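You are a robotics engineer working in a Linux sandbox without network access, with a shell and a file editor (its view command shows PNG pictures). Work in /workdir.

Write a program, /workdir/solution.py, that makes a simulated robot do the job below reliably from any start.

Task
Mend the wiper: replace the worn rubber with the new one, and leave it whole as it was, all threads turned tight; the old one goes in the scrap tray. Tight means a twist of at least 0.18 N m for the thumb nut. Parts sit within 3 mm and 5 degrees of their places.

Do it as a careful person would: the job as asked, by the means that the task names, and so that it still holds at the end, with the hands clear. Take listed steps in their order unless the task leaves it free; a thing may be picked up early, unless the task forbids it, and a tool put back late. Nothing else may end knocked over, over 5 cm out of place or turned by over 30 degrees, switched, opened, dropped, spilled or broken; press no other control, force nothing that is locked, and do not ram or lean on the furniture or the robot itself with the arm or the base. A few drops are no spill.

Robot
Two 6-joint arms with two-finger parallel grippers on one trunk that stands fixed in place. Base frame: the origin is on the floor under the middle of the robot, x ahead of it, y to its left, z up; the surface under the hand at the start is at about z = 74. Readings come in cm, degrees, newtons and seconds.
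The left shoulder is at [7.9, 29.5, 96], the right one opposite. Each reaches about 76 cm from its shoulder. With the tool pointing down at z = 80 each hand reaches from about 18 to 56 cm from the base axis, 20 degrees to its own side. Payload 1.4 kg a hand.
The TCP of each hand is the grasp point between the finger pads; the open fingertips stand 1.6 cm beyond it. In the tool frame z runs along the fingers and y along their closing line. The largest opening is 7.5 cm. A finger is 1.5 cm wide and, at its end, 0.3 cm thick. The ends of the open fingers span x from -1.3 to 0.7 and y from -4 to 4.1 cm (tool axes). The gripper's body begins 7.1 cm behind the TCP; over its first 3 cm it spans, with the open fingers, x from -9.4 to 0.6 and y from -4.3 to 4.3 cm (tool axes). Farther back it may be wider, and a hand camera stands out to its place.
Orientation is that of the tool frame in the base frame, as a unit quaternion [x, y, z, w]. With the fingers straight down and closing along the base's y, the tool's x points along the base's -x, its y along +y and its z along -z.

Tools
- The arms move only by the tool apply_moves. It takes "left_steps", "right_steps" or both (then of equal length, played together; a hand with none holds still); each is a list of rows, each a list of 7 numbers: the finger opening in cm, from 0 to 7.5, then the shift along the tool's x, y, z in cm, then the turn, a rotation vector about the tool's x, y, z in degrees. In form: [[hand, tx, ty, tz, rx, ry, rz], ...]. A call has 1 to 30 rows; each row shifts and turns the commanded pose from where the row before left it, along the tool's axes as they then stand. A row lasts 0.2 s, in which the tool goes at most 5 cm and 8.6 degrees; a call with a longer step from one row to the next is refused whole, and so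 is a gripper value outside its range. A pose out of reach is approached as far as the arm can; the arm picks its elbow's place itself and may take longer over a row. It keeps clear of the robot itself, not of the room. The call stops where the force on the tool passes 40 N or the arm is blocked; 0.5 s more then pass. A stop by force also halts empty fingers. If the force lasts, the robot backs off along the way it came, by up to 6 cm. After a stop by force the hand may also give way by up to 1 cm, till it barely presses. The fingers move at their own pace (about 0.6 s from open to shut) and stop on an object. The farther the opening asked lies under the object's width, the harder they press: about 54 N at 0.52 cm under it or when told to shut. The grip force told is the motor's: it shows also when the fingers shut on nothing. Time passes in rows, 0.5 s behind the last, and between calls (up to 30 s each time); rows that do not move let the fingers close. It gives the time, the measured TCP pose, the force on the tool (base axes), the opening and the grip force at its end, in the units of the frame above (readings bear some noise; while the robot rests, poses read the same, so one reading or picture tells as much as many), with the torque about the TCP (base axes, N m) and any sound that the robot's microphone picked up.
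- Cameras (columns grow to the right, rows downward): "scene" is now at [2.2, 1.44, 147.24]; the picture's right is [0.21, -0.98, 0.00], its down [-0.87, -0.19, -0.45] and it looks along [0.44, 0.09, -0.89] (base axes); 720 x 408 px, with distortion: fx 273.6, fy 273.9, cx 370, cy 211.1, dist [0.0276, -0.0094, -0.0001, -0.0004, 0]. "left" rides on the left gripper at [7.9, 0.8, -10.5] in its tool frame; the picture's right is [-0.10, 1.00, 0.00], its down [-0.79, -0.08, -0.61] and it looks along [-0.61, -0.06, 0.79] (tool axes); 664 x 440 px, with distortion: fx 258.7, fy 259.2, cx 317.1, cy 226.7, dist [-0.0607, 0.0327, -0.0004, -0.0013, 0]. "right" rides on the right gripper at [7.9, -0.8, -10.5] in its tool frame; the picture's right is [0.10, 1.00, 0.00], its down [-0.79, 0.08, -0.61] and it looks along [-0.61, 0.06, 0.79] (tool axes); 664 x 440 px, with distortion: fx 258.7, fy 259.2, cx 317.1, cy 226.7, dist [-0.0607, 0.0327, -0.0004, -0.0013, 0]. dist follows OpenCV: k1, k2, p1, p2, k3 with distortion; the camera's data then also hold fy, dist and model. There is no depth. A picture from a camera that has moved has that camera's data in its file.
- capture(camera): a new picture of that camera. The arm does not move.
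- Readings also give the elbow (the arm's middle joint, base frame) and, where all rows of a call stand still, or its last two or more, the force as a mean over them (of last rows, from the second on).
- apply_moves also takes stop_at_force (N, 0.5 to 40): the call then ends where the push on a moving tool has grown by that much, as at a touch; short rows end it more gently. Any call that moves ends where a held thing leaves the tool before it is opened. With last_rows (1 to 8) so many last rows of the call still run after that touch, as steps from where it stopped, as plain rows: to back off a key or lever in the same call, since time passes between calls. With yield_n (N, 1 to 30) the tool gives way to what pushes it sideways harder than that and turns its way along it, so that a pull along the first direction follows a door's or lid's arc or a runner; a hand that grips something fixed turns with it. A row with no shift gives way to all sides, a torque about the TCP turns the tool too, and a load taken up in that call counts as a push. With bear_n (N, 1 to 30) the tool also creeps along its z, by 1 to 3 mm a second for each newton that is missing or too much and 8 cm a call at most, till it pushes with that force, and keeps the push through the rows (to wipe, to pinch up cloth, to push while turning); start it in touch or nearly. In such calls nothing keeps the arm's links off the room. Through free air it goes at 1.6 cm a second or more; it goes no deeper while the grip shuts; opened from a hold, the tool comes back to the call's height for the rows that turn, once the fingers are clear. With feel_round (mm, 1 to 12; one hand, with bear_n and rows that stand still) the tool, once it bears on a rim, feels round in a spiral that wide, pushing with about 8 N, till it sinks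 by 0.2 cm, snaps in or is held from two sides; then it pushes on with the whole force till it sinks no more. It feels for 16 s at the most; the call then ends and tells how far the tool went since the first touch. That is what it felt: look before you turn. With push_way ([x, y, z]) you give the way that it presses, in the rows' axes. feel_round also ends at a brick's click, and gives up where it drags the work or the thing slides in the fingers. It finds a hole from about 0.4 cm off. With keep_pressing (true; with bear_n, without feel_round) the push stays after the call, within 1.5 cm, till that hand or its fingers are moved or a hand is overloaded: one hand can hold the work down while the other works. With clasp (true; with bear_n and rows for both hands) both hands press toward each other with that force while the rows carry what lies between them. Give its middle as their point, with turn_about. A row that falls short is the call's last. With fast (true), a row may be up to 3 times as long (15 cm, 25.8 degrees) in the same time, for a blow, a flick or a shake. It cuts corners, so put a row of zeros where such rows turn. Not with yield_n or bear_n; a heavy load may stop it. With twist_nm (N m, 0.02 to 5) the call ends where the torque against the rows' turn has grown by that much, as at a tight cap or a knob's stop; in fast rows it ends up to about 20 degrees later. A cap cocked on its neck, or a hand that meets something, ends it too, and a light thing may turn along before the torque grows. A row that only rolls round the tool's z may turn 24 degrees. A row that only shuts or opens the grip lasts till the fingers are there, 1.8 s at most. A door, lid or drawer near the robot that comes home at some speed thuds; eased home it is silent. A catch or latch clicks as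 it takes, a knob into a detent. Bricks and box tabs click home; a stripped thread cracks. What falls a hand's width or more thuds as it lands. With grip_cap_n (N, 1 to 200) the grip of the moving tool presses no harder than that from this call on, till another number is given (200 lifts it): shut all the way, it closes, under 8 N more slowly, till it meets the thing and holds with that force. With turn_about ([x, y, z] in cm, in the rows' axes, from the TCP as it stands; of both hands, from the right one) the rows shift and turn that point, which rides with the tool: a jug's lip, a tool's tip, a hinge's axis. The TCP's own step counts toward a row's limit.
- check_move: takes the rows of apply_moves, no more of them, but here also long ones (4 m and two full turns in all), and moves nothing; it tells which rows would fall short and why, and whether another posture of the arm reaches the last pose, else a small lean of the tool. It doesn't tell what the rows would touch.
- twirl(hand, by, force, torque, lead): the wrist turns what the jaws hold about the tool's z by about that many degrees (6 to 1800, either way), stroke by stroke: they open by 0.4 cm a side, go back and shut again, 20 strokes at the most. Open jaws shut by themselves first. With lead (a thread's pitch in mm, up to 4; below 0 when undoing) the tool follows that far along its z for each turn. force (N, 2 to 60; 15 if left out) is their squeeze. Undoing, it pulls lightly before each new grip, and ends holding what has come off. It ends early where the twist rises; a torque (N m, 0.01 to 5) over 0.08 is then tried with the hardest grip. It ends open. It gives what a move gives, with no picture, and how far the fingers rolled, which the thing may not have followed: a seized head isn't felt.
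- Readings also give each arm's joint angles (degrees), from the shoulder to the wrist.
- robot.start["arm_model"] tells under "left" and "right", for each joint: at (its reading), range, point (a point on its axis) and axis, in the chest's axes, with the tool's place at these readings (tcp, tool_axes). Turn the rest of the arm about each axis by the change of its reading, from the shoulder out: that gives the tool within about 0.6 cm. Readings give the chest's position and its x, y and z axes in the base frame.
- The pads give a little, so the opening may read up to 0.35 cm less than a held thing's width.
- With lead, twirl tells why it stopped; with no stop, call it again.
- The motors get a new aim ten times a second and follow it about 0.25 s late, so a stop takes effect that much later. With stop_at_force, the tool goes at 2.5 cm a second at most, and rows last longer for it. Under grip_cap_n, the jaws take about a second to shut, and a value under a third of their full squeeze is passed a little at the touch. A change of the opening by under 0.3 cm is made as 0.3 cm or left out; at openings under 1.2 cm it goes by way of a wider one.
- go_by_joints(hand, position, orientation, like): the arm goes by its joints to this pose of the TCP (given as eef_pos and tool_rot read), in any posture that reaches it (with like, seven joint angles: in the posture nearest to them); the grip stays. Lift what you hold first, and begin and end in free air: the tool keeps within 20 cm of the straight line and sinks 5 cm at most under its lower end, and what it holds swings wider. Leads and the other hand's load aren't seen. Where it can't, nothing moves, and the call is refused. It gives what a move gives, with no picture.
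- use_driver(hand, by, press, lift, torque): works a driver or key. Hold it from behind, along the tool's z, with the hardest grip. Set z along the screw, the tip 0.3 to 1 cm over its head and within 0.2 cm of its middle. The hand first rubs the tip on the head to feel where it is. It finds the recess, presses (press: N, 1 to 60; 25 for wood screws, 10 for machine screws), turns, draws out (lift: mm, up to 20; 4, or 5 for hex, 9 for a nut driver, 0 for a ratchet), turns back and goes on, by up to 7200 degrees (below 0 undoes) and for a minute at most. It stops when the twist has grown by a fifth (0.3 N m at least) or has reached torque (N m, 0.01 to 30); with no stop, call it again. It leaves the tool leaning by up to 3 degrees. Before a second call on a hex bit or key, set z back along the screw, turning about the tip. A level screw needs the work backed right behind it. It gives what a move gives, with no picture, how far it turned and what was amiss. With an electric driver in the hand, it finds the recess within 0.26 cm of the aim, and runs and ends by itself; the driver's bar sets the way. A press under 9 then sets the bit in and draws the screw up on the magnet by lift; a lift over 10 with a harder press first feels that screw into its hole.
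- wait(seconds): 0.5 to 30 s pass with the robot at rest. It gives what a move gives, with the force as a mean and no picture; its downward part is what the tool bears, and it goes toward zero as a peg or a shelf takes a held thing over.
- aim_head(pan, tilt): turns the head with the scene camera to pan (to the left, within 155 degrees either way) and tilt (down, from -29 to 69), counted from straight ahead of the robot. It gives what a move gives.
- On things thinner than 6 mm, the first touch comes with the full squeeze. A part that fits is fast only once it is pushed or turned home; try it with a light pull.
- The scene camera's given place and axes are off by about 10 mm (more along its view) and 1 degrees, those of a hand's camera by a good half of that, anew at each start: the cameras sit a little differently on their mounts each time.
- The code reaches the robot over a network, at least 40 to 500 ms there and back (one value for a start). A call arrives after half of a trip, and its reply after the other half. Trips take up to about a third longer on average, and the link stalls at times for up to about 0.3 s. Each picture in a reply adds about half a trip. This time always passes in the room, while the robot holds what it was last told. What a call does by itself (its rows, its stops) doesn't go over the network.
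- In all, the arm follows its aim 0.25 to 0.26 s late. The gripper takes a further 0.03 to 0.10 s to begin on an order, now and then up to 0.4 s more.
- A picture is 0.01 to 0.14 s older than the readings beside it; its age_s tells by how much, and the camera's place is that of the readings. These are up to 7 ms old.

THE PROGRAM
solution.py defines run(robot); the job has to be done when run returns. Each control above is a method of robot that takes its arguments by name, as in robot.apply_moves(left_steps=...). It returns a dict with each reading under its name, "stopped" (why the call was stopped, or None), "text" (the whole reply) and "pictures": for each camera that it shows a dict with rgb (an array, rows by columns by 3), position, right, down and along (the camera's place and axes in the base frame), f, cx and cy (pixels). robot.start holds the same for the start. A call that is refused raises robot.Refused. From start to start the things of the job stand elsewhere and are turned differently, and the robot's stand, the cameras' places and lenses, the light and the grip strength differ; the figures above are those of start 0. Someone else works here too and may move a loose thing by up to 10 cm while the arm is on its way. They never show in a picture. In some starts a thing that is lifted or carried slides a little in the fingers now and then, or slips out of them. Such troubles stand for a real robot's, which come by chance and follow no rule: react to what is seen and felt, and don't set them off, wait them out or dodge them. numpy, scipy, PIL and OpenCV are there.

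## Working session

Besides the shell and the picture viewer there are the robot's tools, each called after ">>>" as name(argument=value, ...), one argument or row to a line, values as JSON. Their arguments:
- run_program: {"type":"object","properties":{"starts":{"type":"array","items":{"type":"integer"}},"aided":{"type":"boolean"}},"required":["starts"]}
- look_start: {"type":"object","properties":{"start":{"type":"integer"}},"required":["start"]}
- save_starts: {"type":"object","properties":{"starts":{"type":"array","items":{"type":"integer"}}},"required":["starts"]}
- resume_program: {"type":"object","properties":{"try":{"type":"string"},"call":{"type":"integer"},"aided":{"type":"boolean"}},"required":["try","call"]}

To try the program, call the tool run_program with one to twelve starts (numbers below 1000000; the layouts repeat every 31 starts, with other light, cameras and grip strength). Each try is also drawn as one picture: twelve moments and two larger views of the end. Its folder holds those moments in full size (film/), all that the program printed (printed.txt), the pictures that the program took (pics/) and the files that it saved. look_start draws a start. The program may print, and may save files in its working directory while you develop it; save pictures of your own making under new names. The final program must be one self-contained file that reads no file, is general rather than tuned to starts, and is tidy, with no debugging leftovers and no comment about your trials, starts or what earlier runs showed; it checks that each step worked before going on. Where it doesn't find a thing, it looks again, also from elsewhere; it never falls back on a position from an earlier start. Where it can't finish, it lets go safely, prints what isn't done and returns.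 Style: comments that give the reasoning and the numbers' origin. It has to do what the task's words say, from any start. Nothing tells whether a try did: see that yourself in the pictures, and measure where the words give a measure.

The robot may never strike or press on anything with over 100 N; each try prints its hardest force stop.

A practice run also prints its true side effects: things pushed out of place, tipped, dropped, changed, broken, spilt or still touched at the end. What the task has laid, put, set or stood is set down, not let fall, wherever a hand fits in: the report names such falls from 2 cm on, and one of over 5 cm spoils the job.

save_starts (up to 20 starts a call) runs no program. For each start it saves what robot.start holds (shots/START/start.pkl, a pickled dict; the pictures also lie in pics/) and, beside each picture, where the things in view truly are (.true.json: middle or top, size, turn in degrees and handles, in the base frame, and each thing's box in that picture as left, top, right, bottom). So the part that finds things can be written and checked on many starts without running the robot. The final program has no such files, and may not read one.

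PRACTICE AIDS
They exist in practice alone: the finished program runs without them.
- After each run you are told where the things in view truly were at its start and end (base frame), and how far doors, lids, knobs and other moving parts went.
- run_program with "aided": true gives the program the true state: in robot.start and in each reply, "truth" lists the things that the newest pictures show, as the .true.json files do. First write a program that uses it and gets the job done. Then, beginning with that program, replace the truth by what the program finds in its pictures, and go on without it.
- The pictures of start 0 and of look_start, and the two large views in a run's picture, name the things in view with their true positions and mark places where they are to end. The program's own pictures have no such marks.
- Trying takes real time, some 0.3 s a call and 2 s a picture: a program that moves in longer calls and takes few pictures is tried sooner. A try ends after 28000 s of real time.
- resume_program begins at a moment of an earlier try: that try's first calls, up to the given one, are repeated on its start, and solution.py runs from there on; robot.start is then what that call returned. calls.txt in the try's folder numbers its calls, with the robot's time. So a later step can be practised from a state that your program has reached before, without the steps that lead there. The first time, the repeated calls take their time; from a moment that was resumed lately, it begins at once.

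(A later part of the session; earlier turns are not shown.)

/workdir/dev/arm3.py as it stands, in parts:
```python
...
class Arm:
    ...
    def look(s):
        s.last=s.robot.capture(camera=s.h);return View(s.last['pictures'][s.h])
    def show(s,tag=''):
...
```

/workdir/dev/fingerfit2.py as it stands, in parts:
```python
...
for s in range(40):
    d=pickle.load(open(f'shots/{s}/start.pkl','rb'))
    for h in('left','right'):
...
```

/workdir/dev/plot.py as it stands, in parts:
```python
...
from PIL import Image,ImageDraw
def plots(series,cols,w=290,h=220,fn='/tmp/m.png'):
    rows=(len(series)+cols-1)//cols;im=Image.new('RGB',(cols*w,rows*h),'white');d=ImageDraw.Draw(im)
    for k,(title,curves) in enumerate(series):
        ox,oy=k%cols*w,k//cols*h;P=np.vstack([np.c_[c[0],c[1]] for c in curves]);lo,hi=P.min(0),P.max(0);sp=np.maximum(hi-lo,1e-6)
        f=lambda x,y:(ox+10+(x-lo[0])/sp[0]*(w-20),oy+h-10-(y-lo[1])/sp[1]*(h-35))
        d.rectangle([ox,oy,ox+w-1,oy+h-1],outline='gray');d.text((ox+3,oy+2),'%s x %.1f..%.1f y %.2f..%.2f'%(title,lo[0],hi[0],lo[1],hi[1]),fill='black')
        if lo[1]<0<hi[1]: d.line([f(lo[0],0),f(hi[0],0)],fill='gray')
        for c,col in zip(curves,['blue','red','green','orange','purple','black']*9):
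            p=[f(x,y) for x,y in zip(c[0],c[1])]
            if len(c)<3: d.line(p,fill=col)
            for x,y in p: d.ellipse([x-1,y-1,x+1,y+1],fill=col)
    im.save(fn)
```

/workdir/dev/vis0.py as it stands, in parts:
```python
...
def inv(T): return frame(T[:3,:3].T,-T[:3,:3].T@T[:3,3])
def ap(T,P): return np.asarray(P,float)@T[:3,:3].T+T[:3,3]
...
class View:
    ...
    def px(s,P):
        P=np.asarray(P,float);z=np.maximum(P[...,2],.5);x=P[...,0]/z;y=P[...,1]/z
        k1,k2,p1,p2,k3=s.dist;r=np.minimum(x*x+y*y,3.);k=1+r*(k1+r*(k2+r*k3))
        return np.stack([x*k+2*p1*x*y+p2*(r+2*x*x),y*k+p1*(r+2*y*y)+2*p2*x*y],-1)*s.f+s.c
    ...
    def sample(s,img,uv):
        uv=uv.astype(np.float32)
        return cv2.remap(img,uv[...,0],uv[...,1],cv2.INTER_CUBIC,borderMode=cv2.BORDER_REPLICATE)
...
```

>>> resume_program(
  try="018_start10",
  call=218,
  aided=true,
)

```text
start 10: the program ran to its end; ended at 551 s after 139 calls; force stops 0; side effects: sq bar is still touched; sq nut1 is still touched; picture: runs/026_start10/film.png
truly, at the start (base frame, cm): wiper handle middle [40.7, -1.1, 75.8], turned -90.0 degrees; new rubber middle [51.9, -28.2, 75.0], turned -125.0 degrees; clamp bar middle [37.7, -1.1, 76.0], turned -90.0 degrees; thumb nut middle [37.7, 4.9, 77.2], turned -90.0 degrees; thumb nut middle [37.7, -7.1, 77.2], turned -90.0 degrees; worn rubber middle [36.7, -1.1, 75.0], turned -90.0 degrees; scrap top [53.3, 24.6, 74.4], turned -79.0 degrees; spare rubber board middle [52.0, -22.3, 74.3], turned -94.0 degrees; scrap tray middle [53.3, 24.6, 75.1], turned -79.0 degrees
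truly, at the end (base frame, cm): wiper handle middle [41.5, -2.4, 75.8], turned -103.0 degrees; new rubber middle [51.9, -28.2, 75.0], turned -125.0 degrees; clamp bar middle [38.5, -1.7, 76.0], turned -103.0 degrees; thumb nut middle [39.9, 4.1, 77.2], turned -103.0 degrees; thumb nut middle [37.2, -7.6, 77.2], turned 41.0 degrees; worn rubber middle [37.6, -1.5, 75.0], turned -103.0 degrees; scrap top [53.3, 24.6, 74.4], turned -79.0 degrees; spare rubber board middle [52.0, -22.3, 74.3], turned -94.0 degrees; scrap tray middle [53.3, 24.6, 75.1], turned -79.0 degrees; wiper leaflet middle [78.5, 2.5, 87.3], turned -90.0 degrees
9] 0.74
6 467.2 [-0.13 -0.08  4.38] lag [ 0.18 -0.92  1.73 -0.66  0.1   3.52] tau [-0.14 -1.16 -1.07 -0.44  0.02  0.02] M 0.03
   T; wiper [40.6, -1.5, 75.8] y-90 t0; thumb [37.7, 4.5, 77.2] y-90 t0; thumb [37.6, -7.5, 77.4] y85 t0
  see [ 0.01 -0.03 -0.   -0.03 -0.19 -0.03] 0.71
7 482.6 [-0.02 -0.03  4.34] lag [ 0.   -0.66  1.48 -0.49  0.48  3.21] tau [-0.05 -1.16 -1.29 -0.57  0.02  0.01] M 0.08
   T; wiper [40.6, -1.5, 75.8] y-90 t0; thumb [37.7, 4.5, 77.2] y-90 t0; thumb [37.6, -7.5, 77.3] y-140 t0
  see [-0.05 -0.04 -0.02 -0.05 -0.18 -0.04] 0.74
8 497.2 [ 0.12 -0.01  4.32] lag [-0.45  2.   -0.46  0.16 -0.34  2.54] tau [-0.03 -0.53  0.45  0.82  0.04  0.01] M 0.07
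8 498.6 [0.07 0.06 4.31] lag [-0.35  2.08 -0.48  0.08 -0.45  3.52] tau [-0.14 -0.47  0.74  1.06  0.08 -0.02] M 0.07
8 500.0 [0.1  0.13 4.34] lag [-0.49 -0.67  1.41 -1.55  0.66  3.17] tau [ 0.18 -1.55 -1.77 -0.85 -0.08 -0.02] M 0.08
8 501.4 [0.09 0.07 4.33] lag [-0.42 -0.58  1.3  -0.91 -0.08  3.3 ] tau [-0.22 -1.32 -1.19 -0.47  0.09  0.01] M 0.03
8 502.9 [-0.06 -0.1   4.29] lag [ 0.18 -0.63  1.31 -0.55 -0.01  2.29] tau [-0.45 -1.49 -1.64 -0.77  0.13  0.08] M 0.04
   T; wiper [40.6, -1.6, 75.8] y-91 t0; thumb [37.6, 4.4, 77.2] y-90 t0; thumb [37.5, -7.6, 77.3] y-6 t0
  see [-0.08 -0.07  0.   -0.14 -0.21 -0.11] 0.70
9 515.3 [0.1  0.08 4.26] lag [-0.28  2.   -0.38  0.25 -0.67  2.61] tau [-0.17 -0.87  0.12  0.68  0.1   0.03] M 0.03
9 516.7 [0.12 0.09 4.26] lag [-0.43  2.26 -0.8   0.4  -0.19  3.64] tau [-0.07 -0.22  0.61  0.79  0.07 -0.07] M 0.1
9 518.1 [0.05 0.14 4.33] lag [-0.57 -0.67  1.55 -1.68  0.66  3.46] tau [-0.33 -1.63 -1.8  -0.77 -0.01 -0.1 ] M 0.1
9 519.5 [0.03 0.1  4.32] lag [-0.51 -0.28  0.92 -0.31 -0.08  3.86] tau [-0.02 -1.7  -1.9  -0.79 -0.   -0.08] M 0.21
9 520.9 [-0.03 -0.32  4.25] lag [ 0.12 -0.56  1.26 -0.62  0.02  4.38] tau [-0.05 -1.01 -1.32 -0.56  0.03 -0.11] M 0.23
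   T; wiper [41.4, -2.4, 75.8] y-102 t0; thumb [39.8, 4.1, 77.2] y-102 t0; thumb [37.2, -7.7, 77.2] y134 t0
  see [-0.49 -0.19 -1.13 -0.08  0.06 -2.35] 0.13
10 547.1 [-0.01  0.55  5.3 ] lag [-0.45  3.08  0.47 -1.42 -2.32  4.54] tau [ 0.21 -2.28 -0.66  0.77  0.22 -0.15] M 0.2
10 549.0 [-0.11  0.42  5.32] lag [-0.16  3.23  0.47 -1.26 -0.92  1.14] tau [-0.78 -2.87 -0.49  1.08  0.35 -0.06] M 0.03
10 550.4 [-0.11  0.37  5.36] lag [-0.69  0.69  2.02 -2.81  0.22  5.  ] tau [ 0.53 -3.03 -2.5  -0.52  0.   -0.3 ] M 0.36
   T; wiper [41.5, -2.4, 75.8] y-103 t0; thumb [39.9, 4.1, 77.2] y-103 t0; thumb [37.2, -7.6, 77.2] y41 t0
```

```bash
cd /workdir; d=$(ls -d runs/* | tail -1); cut -c1-200 $d/printed.txt | head -40
```

```text
  see [-0.13  0.01 -0.03  0.1  -0.31 -0.09] 0.75
  see [ 0.03  0.04  0.04  0.   -0.31  0.07] 0.74
(-0.11, -0.12) 2 [-0.12 -0.2   4.89] [-0.08  0.06  0.1   0.28 -0.1   0.01]
[-0.1  -0.18  4.88] [ 0.03  0.45  0.    0.01 -0.01  0.01]
   T; wiper [40.8, -1.3, 75.8] y-90 t0; thumb [37.8, 4.7, 77.2] y-90 t0; thumb [37.8, -7.3, 77.8] y-144 t0
0 361.4 [0.21 0.06 4.79] lag [ 0.33 -0.75  1.73 -0.85  0.37  3.7 ] tau [ 0.03 -1.27 -1.22 -0.5  -0.03  0.05] M 0.02
   T; wiper [40.8, -1.3, 75.8] y-90 t0; thumb [37.8, 4.7, 77.2] y-90 t0; thumb [37.8, -7.3, 77.8] y-5 t0
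   T; wiper [40.8, -1.3, 75.8] y-90 t0; thumb [37.7, 4.7, 77.2] y-90 t0; thumb [37.8, -7.3, 77.8] y-5 t0
pull [ 0.3  -0.01  4.84] [ 0.   -0.94 -0.43  1.15 -0.03  0.12]
  see [-0.06 -0.12  0.04 -0.04 -0.12  0.09] 0.78
1 379.7 [-0.05 -0.01  4.72] lag [ 0.07 -0.69  1.51 -0.43  0.68  3.28] tau [ 0.35 -1.05 -1.46 -0.7  -0.16  0.06] M 0.06
   T; wiper [40.7, -1.3, 75.8] y-90 t0; thumb [37.7, 4.7, 77.2] y-90 t0; thumb [37.8, -7.3, 77.7] y130 t0
  see [-0.05  0.01 -0.    0.   -0.17 -0.11] 0.72
2 396.2 [0.04 0.03 4.65] lag [ 0.22 -0.7   1.51 -0.44  0.67  3.46] tau [ 0.41 -1.17 -1.61 -0.67 -0.2   0.12] M 0.02
   T; wiper [40.7, -1.4, 75.8] y-90 t0; thumb [37.7, 4.6, 77.2] y-90 t0; thumb [37.7, -7.4, 77.7] y-95 t0
  see [-0.03 -0.01 -0.    0.03 -0.16 -0.05] 0.71
3 416.6 [0.05 0.03 4.58] lag [ 0.15 -0.83  1.78 -0.79  0.47  3.47] tau [ 0.21 -1.53 -1.72 -0.7  -0.13  0.08] M 0.04
   T; wiper [40.7, -1.4, 75.8] y-90 t0; thumb [37.7, 4.6, 77.2] y-90 t0; thumb [37.7, -7.4, 77.6] y40 t0
  see [-0.02 -0.07 -0.03  0.05 -0.09 -0.19] 0.74
4 433.3 [0.12 0.05 4.57] lag [ 0.2  -0.36  1.08 -0.08  0.38  3.2 ] tau [-0.17 -0.91 -1.51 -0.73  0.16  0.09] M 0.07
   T; wiper [40.7, -1.5, 75.8] y-90 t0; thumb [37.7, 4.6, 77.2] y-90 t0; thumb [37.7, -7.4, 77.5] y175 t0
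  see [ 0.01 -0.03  0.03 -0.02 -0.2  -0.  ] 0.72
5 450.3 [0.03 0.02 4.45] lag [ 0.15 -0.75  1.57 -0.82  0.66  1.73] tau [ 0.3  -1.29 -1.6  -0.84 -0.12  0.05] M 0.06
   T; wiper [40.7, -1.5, 75.8] y-90 t0; thumb [37.7, 4.5, 77.2] y-90 t0; thumb [37.6, -7.5, 77.5] y-51 t0
  see [-0.01 -0.03  0.01  0.05 -0.2  -0.19] 0.74
6 467.2 [-0.13 -0.08  4.38] lag [ 0.18 -0.92  1.73 -0.66  0.1   3.52] tau [-0.14 -1.16 -1.07 -0.44  0.02  0.02] M 0.03
   T; wiper [40.6, -1.5, 75.8] y-90 t0; thumb [37.7, 4.5, 77.2] y-90 t0; thumb [37.6, -7.5, 77.4] y85 t0
  see [ 0.01 -0.03 -0.   -0.03 -0.19 -0.03] 0.71
7 482.6 [-0.02 -0.03  4.34] lag [ 0.   -0.66  1.48 -0.49  0.48  3.21] tau [-0.05 -1.16 -1.29 -0.57  0.02  0.01] M 0.08
   T; wiper [40.6, -1.5, 75.8] y-90 t0; thumb [37.7, 4.5, 77.2] y-90 t0; thumb [37.6, -7.5, 77.3] y-140 t0
  see [-0.05 -0.04 -0.02 -0.05 -0.18 -0.04] 0.74
8 497.2 [ 0.12 -0.01  4.32] lag [-0.45  2.   -0.46  0.16 -0.34  2.54] tau [-0.03 -0.53  0.45  0.82  0.04  0.01] M 0.07
8 498.6 [0.07 0.06 4.31] lag [-0.35  2.08 -0.48  0.08 -0.45  3.52] tau [-0.14 -0.47  0.74  1.06  0.08 -0.02] M 0.07
8 500.0 [0.1  0.13 4.34] lag [-0.49 -0.67  1.41 -1.55  0.66  3.17] tau [ 0.18 -1.55 -1.77 -0.85 -0.08 -0.02] M 0.08
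8 501.4 [0.09 0.07 4.33] lag [-0.42 -0.58  1.3  -0.91 -0.08  3.3 ] tau [-0.22 -1.32 -1.19 -0.47  0.09  0.01] M 0.03
8 502.9 [-0.06 -0.1   4.29] lag [ 0.18 -0.63  1.31 -0.55 -0.01  2.29] tau [-0.45 -1.49 -1.64 -0.77  0.13  0.08] M 0.04
   T; wiper [40.6, -1.6, 75.8] y-91 t0; thumb [37.6, 4.4, 77.2] y-90 t0; thumb [37.5, -7.6, 77.3] y-6 t0
  see [-0.08 -0.07  0.   -0.14 -0.21 -0.11] 0.70
9 515.3 [0.1  0.08 4.26] lag [-0.28  2.   -0.38  0.25 -0.67  2.61] tau [-0.17 -0.87  0.12  0.68  0.1   0.03] M 0.03
9 516.7 [0.12 0.09 4.26] lag [-0.43  2.26 -0.8   0.4  -0.19  3.64] tau [-0.07 -0.22  0.61  0.79  0.07 -0.07] M 0.1
```

```bash
cd /workdir; cat > /tmp/top.py <<'E'
import sys; sys.path.insert(0,'dev')
from vis0 import *; import pickle
ims=[]
for s in range(0,31,2):
    d=pickle.load(open(f'shots/{s}/start.pkl','rb'));v=View(d['pictures']['scene'])
    X,Y=np.meshgrid(np.arange(85,0,-1/3.),np.arange(65,-65,-1/3.),indexing='ij')
    uv=v.px(ap(inv(v.T),np.stack([X,Y,0*X+74],-1)));im=np.clip(v.sample(v.img,uv),0,255).astype(np.uint8)
    for x in(10,20,30): im[int((85-x)*3),::4]=(255,255,0)
    cv2.putText(im,str(s),(3,14),0,.5,(255,255,0));ims.append(im)
M=np.vstack([np.hstack(ims[i:i+4]) for i in range(0,16,4)]);cv2.imwrite('/tmp/m.png',M[...,::-1])
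E
python3 /tmp/top.py
```

```text
(no output)
```

View /tmp/m.png

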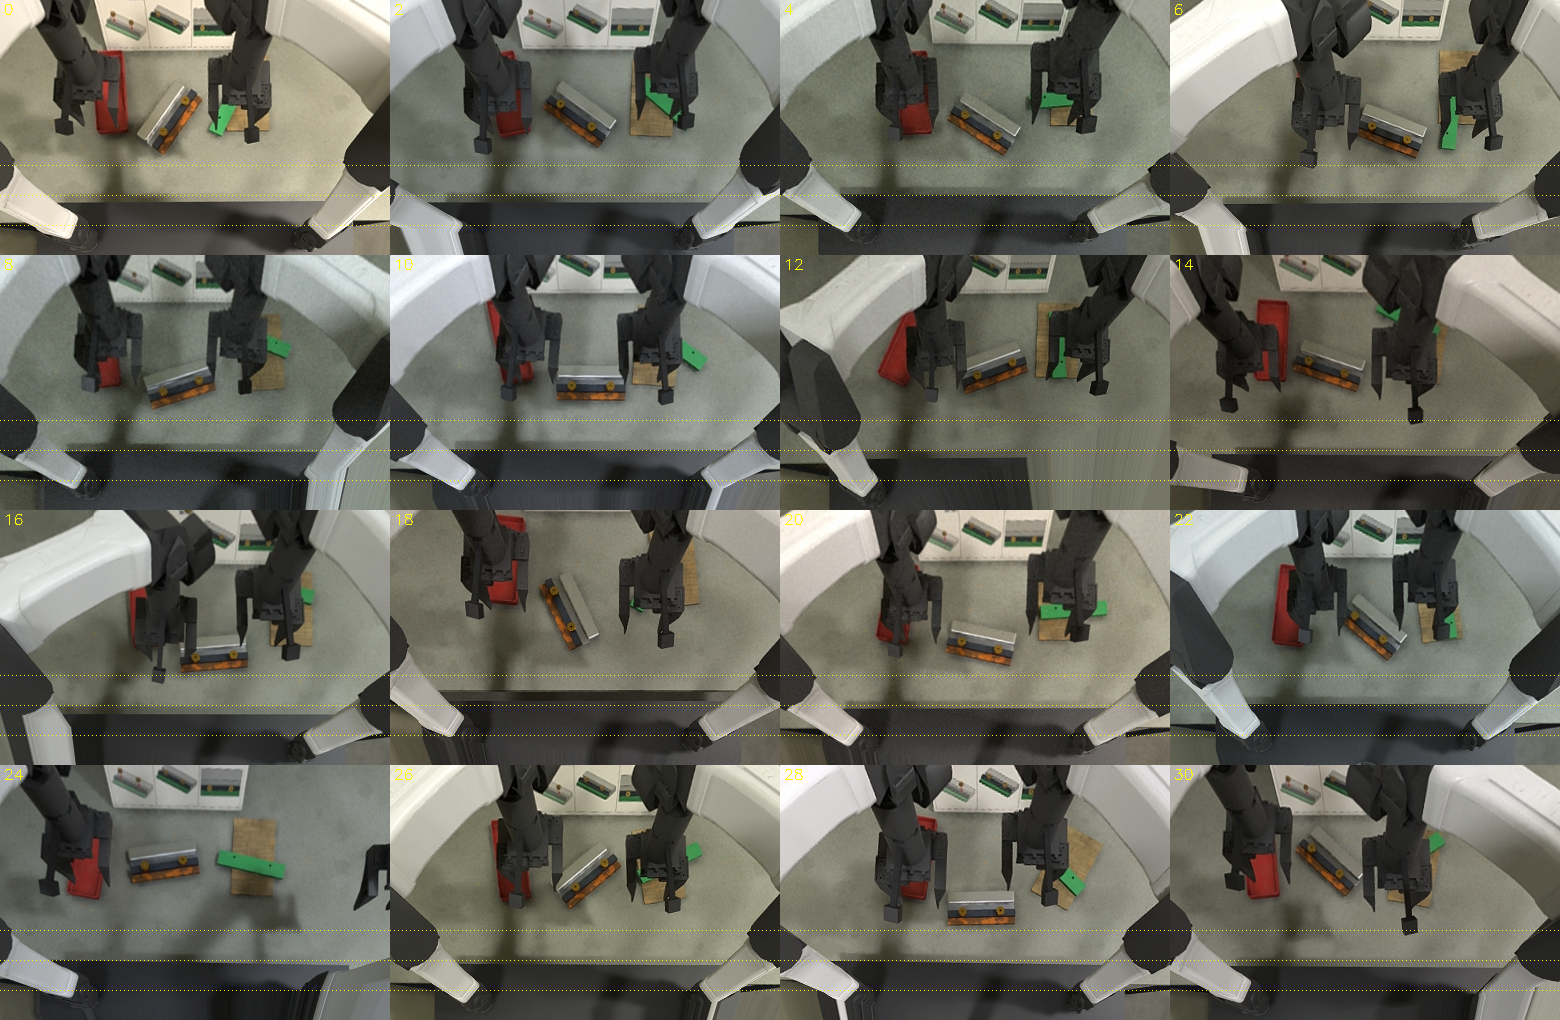

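```bash
cd /workdir; ls; ls dev; wc -l dev/*.py; cat solution.py; ls runs | tail -5
```

```text
dev
pics
runs
shots
solution.py
start0
__pycache__
arm1.py
arm2.py
arm3.py
base.py
calib.py
calib2.py
exp1.py
finger.pkl
finger2.pkl
fingerfit.py
fingerfit2.py
kin.py
mont.py
mountfit.py
plot.py
vis0.py
vis1.py
   54 dev/arm1.py
   76 dev/arm2.py
  114 dev/arm3.py
   42 dev/base.py
   18 dev/calib.py
   20 dev/calib2.py
   58 dev/exp1.py
   70 dev/fingerfit.py
   54 dev/fingerfit2.py
   35 dev/kin.py
   16 dev/mont.py
   27 dev/mountfit.py
   14 dev/plot.py
   40 dev/vis0.py
   73 dev/vis1.py
  711 total
import sys; sys.path.insert(0,'/workdir/dev')
from exp1 import *
def run(robot):
    robot=Spy(robot);restore(robot,10)
    R=Arm(robot,'right');R.off,R.Tct,W,R.qc=pickle.load(open('/workdir/runs/018_start10/state.pkl','rb'));R.grip=0;R.anchor(up(R.cmd,1))
    SD=(1,1,1,.5,.5,3);N=('wiper handle','thumb nut');ed=lambda e:wedges(e,(-6,));log=[]
    p=ap(W,[6,0,5]);Y1=R.rolled(p,-105);Y0=R.rolled(p,105);at=lambda z,y,d=(0,0):down(ap(W,[6+d[0],d[1],z]),y)
    R.move(at(8,Y1));R.relax();W=flat(see(R,W,ed,SD,grid=(0,)))
    R.glide(at(6,Y1));W=flat(see(R,W,ed,SD,grid=(0,)));R.glide(at(5.7,Y1));loc=lambda:untwist(inv(W)@R.T)[:3]-[6,0,0]
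    for d in[(-.11,-.12),(-.11,-.17),(-.16,-.12),(-.06,-.12),(-.11,-.07)]:
        n=R.aim(at(5.35,Y1,d),.3,(.03,.03,.15,1.5,1.5,3));R.nod(4.8-loc()[2]);print(d,n,loc(),R.lag)
        if loc()[2]<5.1: break
        R.nod(5.7-loc()[2])
    R.nod(-.3);print(loc(),R.lag);R.look();truth(R.last,N);z=loc()[2]
    for k in range(14):
        rise=(Y0-Y1)/3600;parts=1 if k<8 else 5
        for a in range(parts):
            R.follow([at(z+rise*t,Y1+(Y0-Y1)*t) for t in np.linspace(a/parts,(a+1)/parts,20//parts+1)[1:]],press=3,rest=False);print(k,R.r['time_s'],loc(),'lag',R.lag,'tau',R.tau,'M',R.M[2])
            if abs(R.lag[5])>5: break
        z+=rise;R.look();truth(R.last,N)
        if abs(R.lag[5])>5: break
        R.relax()
        if k==0: R.glide(up(R.T,.8));R.look();truth(R.last,N);print('pull',loc(),R.lag);R.glide(at(z,Y0))
        R.jaws(4.8);R.move(up(R.T,1.2));R.move(at(z+1.2,Y1));R.glide(at(z,Y1));W=flat(see(R,W,ed,SD,grid=(0,)));R.settle(at(z,Y1),(.1,.1,.15,1.2,1.2,3));R.jaws(0,grip_cap_n=25)
    pickle.dump((R.off,R.Tct,W,R.qc,R.Tc),open('state.pkl','wb'))
024_start17
024_start20
024_start28
025_start10
026_start10
```

```bash
cd /workdir; cat dev/kin.py dev/vis0.py dev/vis1.py dev/mountfit.py
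```

```text
import numpy as np
from scipy.spatial.transform import Rotation as Rot
J=[0,1,3,4,5,6]
def rotm(v):
    t=np.linalg.norm(v)
    if t<1e-12: return np.eye(3)
    k=v/t;K=np.array([[0,-k[2],k[1]],[k[2],0,-k[0]],[-k[1],k[0],0]])
    return np.eye(3)+np.sin(t)*K+(1-np.cos(t))*K@K
def rotv(R): return Rot.from_matrix(R).as_rotvec()
class Kin:
    def __init__(s,start,h):
        m=start['arm_model'][h]; c=np.array(start['chest position'])
        s.q0=np.array(m['at'])[J]; s.lim=np.array(m['range'])[J]
        s.pt=np.array(m['point'])[J]+c; s.ax=np.array(m['axis'])[J]; s.ax/=np.linalg.norm(s.ax,axis=1)[:,None]
        s.p0=np.array(m['tcp'])+c; s.R0=Rot.from_matrix(np.array(m['tool_axes']).T).as_matrix()
    def fk(s,q,jac=False):
        R=np.eye(3);t=np.zeros(3);A=[];P=[]
        for i in range(6):
            A.append(R@s.ax[i]);P.append(R@s.pt[i]+t)
            Ri=rotm(s.ax[i]*np.radians(q[i]-s.q0[i]))
            t=t+R@(s.pt[i]-Ri@s.pt[i]);R=R@Ri
        p=R@s.p0+t
        if jac:
            A=np.array(A);P=np.array(P)
            return p,R@s.R0,np.vstack([np.cross(A,p-P).T*np.pi/180,A.T])
        return p,R@s.R0
    def ik(s,p,R,q):
        q=np.array(q,float)
        for i in range(40):
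            a,A,Jm=s.fk(q,True)
            e=np.r_[p-a,np.degrees(rotv(R@A.T))]
            if np.abs(e).max()<1e-4: break
            d=np.linalg.solve(Jm.T@Jm+1e-5*np.eye(6),Jm.T@e)
            q+=d*min(1,20/np.abs(d).max())
        return q
import numpy as np, cv2
from kin import rotm, rotv
from scipy.spatial.transform import Rotation as Rot
def frame(R=np.eye(3),p=(0,0,0)):
    T=np.eye(4);T[:3,:3]=R;T[:3,3]=p;return T
def inv(T): return frame(T[:3,:3].T,-T[:3,:3].T@T[:3,3])
def ap(T,P): return np.asarray(P,float)@T[:3,:3].T+T[:3,3]
def rz(a): return rotm(np.radians([0,0,a]))
def twist(x): return frame(rotm(np.radians(x[3:6])),x[:3])
def untwist(T): return np.r_[T[:3,3],np.degrees(rotv(T[:3,:3]))]
def tool(r,h): return frame(Rot.from_quat(r[h+'_tool_rot']).as_matrix(),r[h+'_eef_pos'])
class View:
    def __init__(s,pic):
        s.rgb=pic['rgb'];s.img=s.rgb.astype(np.float32)
        s.T=frame(Rot.from_matrix(np.array([pic['right'],pic['down'],pic['along']]).T).as_matrix(),pic['position'])
        s.f=np.array([pic['f'],pic.get('fy',pic['f'])]);s.c=np.array([pic['cx'],pic['cy']]);s.dist=np.array(pic.get('dist',np.zeros(5)),float)
        s.h,s.w=s.rgb.shape[:2]
    def px(s,P):
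        P=np.asarray(P,float);z=np.maximum(P[...,2],.5);x=P[...,0]/z;y=P[...,1]/z
        k1,k2,p1,p2,k3=s.dist;r=np.minimum(x*x+y*y,3.);k=1+r*(k1+r*(k2+r*k3))
        return np.stack([x*k+2*p1*x*y+p2*(r+2*x*x),y*k+p1*(r+2*y*y)+2*p2*x*y],-1)*s.f+s.c
    def ray(s,uv):
        K=np.array([[s.f[0],0,s.c[0]],[0,s.f[1],s.c[1]],[0,0,1]])
        n=cv2.undistortPointsIter(np.asarray(uv,float).reshape(-1,1,2),K,s.dist,None,None,(1,12,0)).reshape(-1,2)
        return np.c_[n,np.ones(len(n))]
    def sample(s,img,uv):
        uv=uv.astype(np.float32)
        return cv2.remap(img,uv[...,0],uv[...,1],cv2.INTER_CUBIC,borderMode=cv2.BORDER_REPLICATE)
def find_edges(v,img,uv,n,reach,feat,least):
    """offset along n of the steepest fall of the feature"""
    s=np.arange(-reach-1,reach+1.01,.5);t=np.c_[-n[:,1],n[:,0]]
    prof=sum(v.sample(img,uv[:,None]+s[None,:,None]*n[:,None]+k*t[:,None]) for k in(-1,0,1))/3
    f=np.einsum('ijk,ik->ij',prof,np.broadcast_to(feat,(len(uv),3)))
    g=(f[:,:-3]-f[:,3:])/1.5;s=(s[:-3]+s[3:])/2
    peak=(g[:,1:-1]>=g[:,:-2])&(g[:,1:-1]>g[:,2:])
    sc=np.where(peak,np.sqrt(np.maximum(g[:,1:-1],0))*np.exp(-.5*(s[1:-1]/reach)**2),0)
    k=sc.argmax(1)+1;i=np.arange(len(uv))
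    a,b,c=g[i,k-1],g[i,k],g[i,k+1]
    d=s[k]+.25*(a-c)/np.minimum(a-2*b+c,-1e-6)
    return d,(sc.max(1)>0)&(b>least),b
from vis0 import *
FINGER=np.array([[-3.985,.172,-2.331],[-1.758,.02,.128],[-.465,.013,1.537],[.544,.022,1.565],[.637,.265,1.556],[.623,.763,-1.161],[.62,2.295,-4.808]])
RUB=(np.array([-11,-3.25,.6]),np.array([11,1.25,1.5]))
BAR=(np.array([-11,-1.1,1.5]),np.array([11,1.1,2.5]))
GRIP=(np.array([-11,3.7,0]),np.array([11,7.6,3]))
ORANGE=np.array([1,0,-1.]);DARK=np.array([-1,0,.6]);YEL=np.array([.3,.7,-1]);GREEN=np.array([-1,1,0.])
def line(a,b,out,feat,step=.5):
    a=np.array(a,float);b=np.array(b,float);n=max(2,int(np.linalg.norm(b-a)/step))
    P=a+np.linspace(.25/np.linalg.norm(b-a),1-.25/np.linalg.norm(b-a),n)[:,None]*(b-a)
    return np.c_[P,np.tile(np.r_[b-a,out,feat],(n,1))]
def ring(c,r,feat,n=24):
    a=np.arange(n)*2*np.pi/n;o=np.c_[np.cos(a),np.sin(a),0*a]
    return np.c_[c+r*o,-o[:,1],o[:,0],0*a,o,np.tile(feat,(n,1))]
def box_edges(box,eye,feat,top=False):
    lo,hi=box;B=np.array(box);out=[]
    for i in range(3):
        j,k=(i+1)%3,(i+2)%3
        for sj in(0,1):
            for sk in(0,1):
                a=lo.copy();a[j]=B[sj,j];a[k]=B[sk,k];b=a.copy();b[i]=hi[i]
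                vj=(eye[j]-a[j])*(2*sj-1)>0;vk=(eye[k]-a[k])*(2*sk-1)>0
                o=np.zeros(3);o[j]=2*sj-1;o[k]=2*sk-1
                if top:
                    if i!=2 and a[2]==hi[2]: o[2]=0;out.append(line(a,b,o,feat))
                elif vj!=vk: out.append(line(a,b,o,feat))
    return np.vstack(out)
def hidden(P,eye,box):
    d=eye-P;d=np.where(np.abs(d)<1e-9,1e-9,d)
    t=np.stack([(box[0]-P)/d,(box[1]-P)/d]);a=t.min(0).max(1);b=t.max(0).min(1)
    return (b>a+1e-4)&(b>.01)&(a<1)
def hand_mask(v,Tct,wd,grow=3):
    m=np.zeros((v.h,v.w),np.uint8)
    for sg in(1,-1):
        F=np.vstack([[-8,0,-4],FINGER,[.6,3,-6.5],[.6,-wd/2,-6.5],[-8,-wd/2,-6.5]])
        uv=v.px(ap(Tct,(F+[0,wd/2,0])*[1,sg,1]));cv2.fillPoly(m,[uv.round().astype(np.int32)],1)
    m[int(v.px(ap(Tct,[0.6,0,-5.8]))[1]):]=1
    return cv2.dilate(m,np.ones((2*grow+1,)*2,np.uint8))
def edge_terms(v,T,E,reach,mask,least=3):
    Pc=ap(T,E[:,:3]);uv=v.px(Pc)
    ok=(Pc[:,2]>2)&(uv>4).all(1)&(uv<[v.w-5,v.h-5]).all(1)
    if mask is not None: ok[ok]=mask[uv[ok,1].astype(int),uv[ok,0].astype(int)]==0
    E=E[ok];uv=uv[ok]
    if len(E)==0: return E,uv,uv,uv[:,0],uv[:,0]>0
    t=v.px(ap(T,E[:,:3]+.001*E[:,3:6]))-uv;t/=np.linalg.norm(t,axis=1)[:,None]+1e-12
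    n=np.c_[t[:,1],-t[:,0]];n*=np.where((n*(v.px(ap(T,E[:,:3]+.01*E[:,6:9]))-uv)).sum(1)<0,-1,1)[:,None]
    d,good,b=find_edges(v,v.img,uv,n,reach,E[:,9:12],least)
    return E,uv,n,d,good
def fit(v,pose_of,x,sd,edges_of,mask,reaches=(10,7,5,3,2,2,1.5),x0=None):
    x=np.array(x,float);x0=x.copy() if x0 is None else x0;W=np.diag(1/np.array(sd,float)**2)
    for reach in reaches:
        T=pose_of(x);E,uv,n,d,good=edge_terms(v,T,edges_of(inv(T)[:3,3]),reach,mask)
        Jm=np.array([((v.px(ap(pose_of(x+e),E[:,:3]))-uv)*n).sum(1)/1e-3 for e in np.eye(len(x))*1e-3]).T
        dx=np.zeros(len(x));sg=max(.4,reach/4)
        for _ in range(4):
            w=good/(1+((d-Jm@dx)/sg)**2)/max(.7,sg)**2
            H=Jm.T@(Jm*w[:,None])+W;dx=np.linalg.solve(H,Jm.T@(w*d)+W@(x0-x))
        x+=dx
    r=d-Jm@dx
    return x,dict(uv=uv,n=n,d=d,r=r,good=good,E=E,H=H,share=(good&(np.abs(r)<.8)).mean() if len(r) else 0)
def overlay(v,infos,s=3,pad=15,box=None):
    from PIL import Image,ImageDraw
    U=np.vstack([i['uv'] for i in infos])
    if box is None: box=(*(U.min(0)-pad).astype(int),*(U.max(0)+pad).astype(int))
    im=Image.fromarray(v.rgb).crop(box).resize(((box[2]-box[0])*s,(box[3]-box[1])*s),Image.BICUBIC);dr=ImageDraw.Draw(im)
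    for i in infos:
        for u,n,d,r,g in zip(i['uv'],i['n'],i['d'],i['r'],i['good']):
            a=(u+n*(d-r)+.5-box[:2])*s;b=(u+n*d+.5-box[:2])*s
            if g: dr.line([tuple(a),tuple(b)],fill='magenta')
            dr.ellipse([a[0]-1,a[1]-1,a[0]+1,a[1]+1],fill='cyan' if g and abs(r)<.8 else 'red')
    return im
def chroma(v):
    L=np.log(cv2.GaussianBlur(v.img,(0,0),.8)+6);a=L[...,0]-L[...,1];b=L[...,2]-L[...,1]
    return a-np.median(a),b-np.median(b[:v.h//2])
from vis1 import *
MOUNT={'left':[7.914,0.776,-10.531,-28.45,-31.379,91.754],'right':[7.922,-0.777,-10.476,-30.573,-27.734,81.098]}
MSD=np.array([.3,.3,.6,.45,.45,.45])
def finger_edges(wd):
    out=[]
    for sg in(1,-1):
        f=(FINGER+[0,wd/2,0])*[1,sg,1]
        for a,b,n in zip(f[:-1],f[1:],(10,6,4,2,8,10)):
            t=np.linspace(.15,.85,n)[:,None] if n>2 else np.array([[.4],[.6]])
            out.append(np.c_[a+t*(b-a),np.tile(b-a,(n,1)),np.full(n,sg)])
    return np.vstack(out)
def fproj(v,T,E):
    uv=v.px(ap(T,E[:,:3]));t=v.px(ap(T,E[:,:3]+.01*E[:,3:6]))-uv;t/=np.linalg.norm(t,axis=1)[:,None]
    return uv,np.c_[t[:,1],-t[:,0]]*E[:,6:7]
def fit_mount(v,h,wd):
    T0=inv(twist(np.array(MOUNT[h])));E=finger_edges(wd)
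    L=cv2.GaussianBlur(np.log(v.img.max(2)+10),(0,0),1.5)
    g=np.stack(np.meshgrid(np.arange(-2,2.01,.12),np.arange(-2,2.01,.12),np.arange(-2.4,2.41,.3)),-1).reshape(-1,3)
    _,n=fproj(v,T0,E);uv=v.px(ap(T0,E[:,:3])[None]+g[:,None])
    sc=np.clip(v.sample(L,uv+2.5*n)-v.sample(L,uv-2.5*n),-.3,.5).mean(1)
    x=np.r_[g[sc.argmax()],0,0,0]
    for reach in(5,3,3,2,2,2):
        uv,n=fproj(v,twist(x)@T0,E);d,ok,b=find_edges(v,v.img,uv,n,reach,-np.ones(3)/3,4)
        Jm=np.array([((v.px(ap(twist(x+e)@T0,E[:,:3]))-uv)*n).sum(1)/1e-3 for e in np.eye(6)*1e-3]).T
        w=ok/(1+(d/max(.3,reach/6))**2)/.3**2
        H=Jm.T@(Jm*w[:,None])+np.diag(MSD**-2);x=x+np.linalg.solve(H,Jm.T@(w*d)-x/MSD**2)
    return twist(x)@T0,H,(ok&(np.abs(d)<.6)).mean()
```

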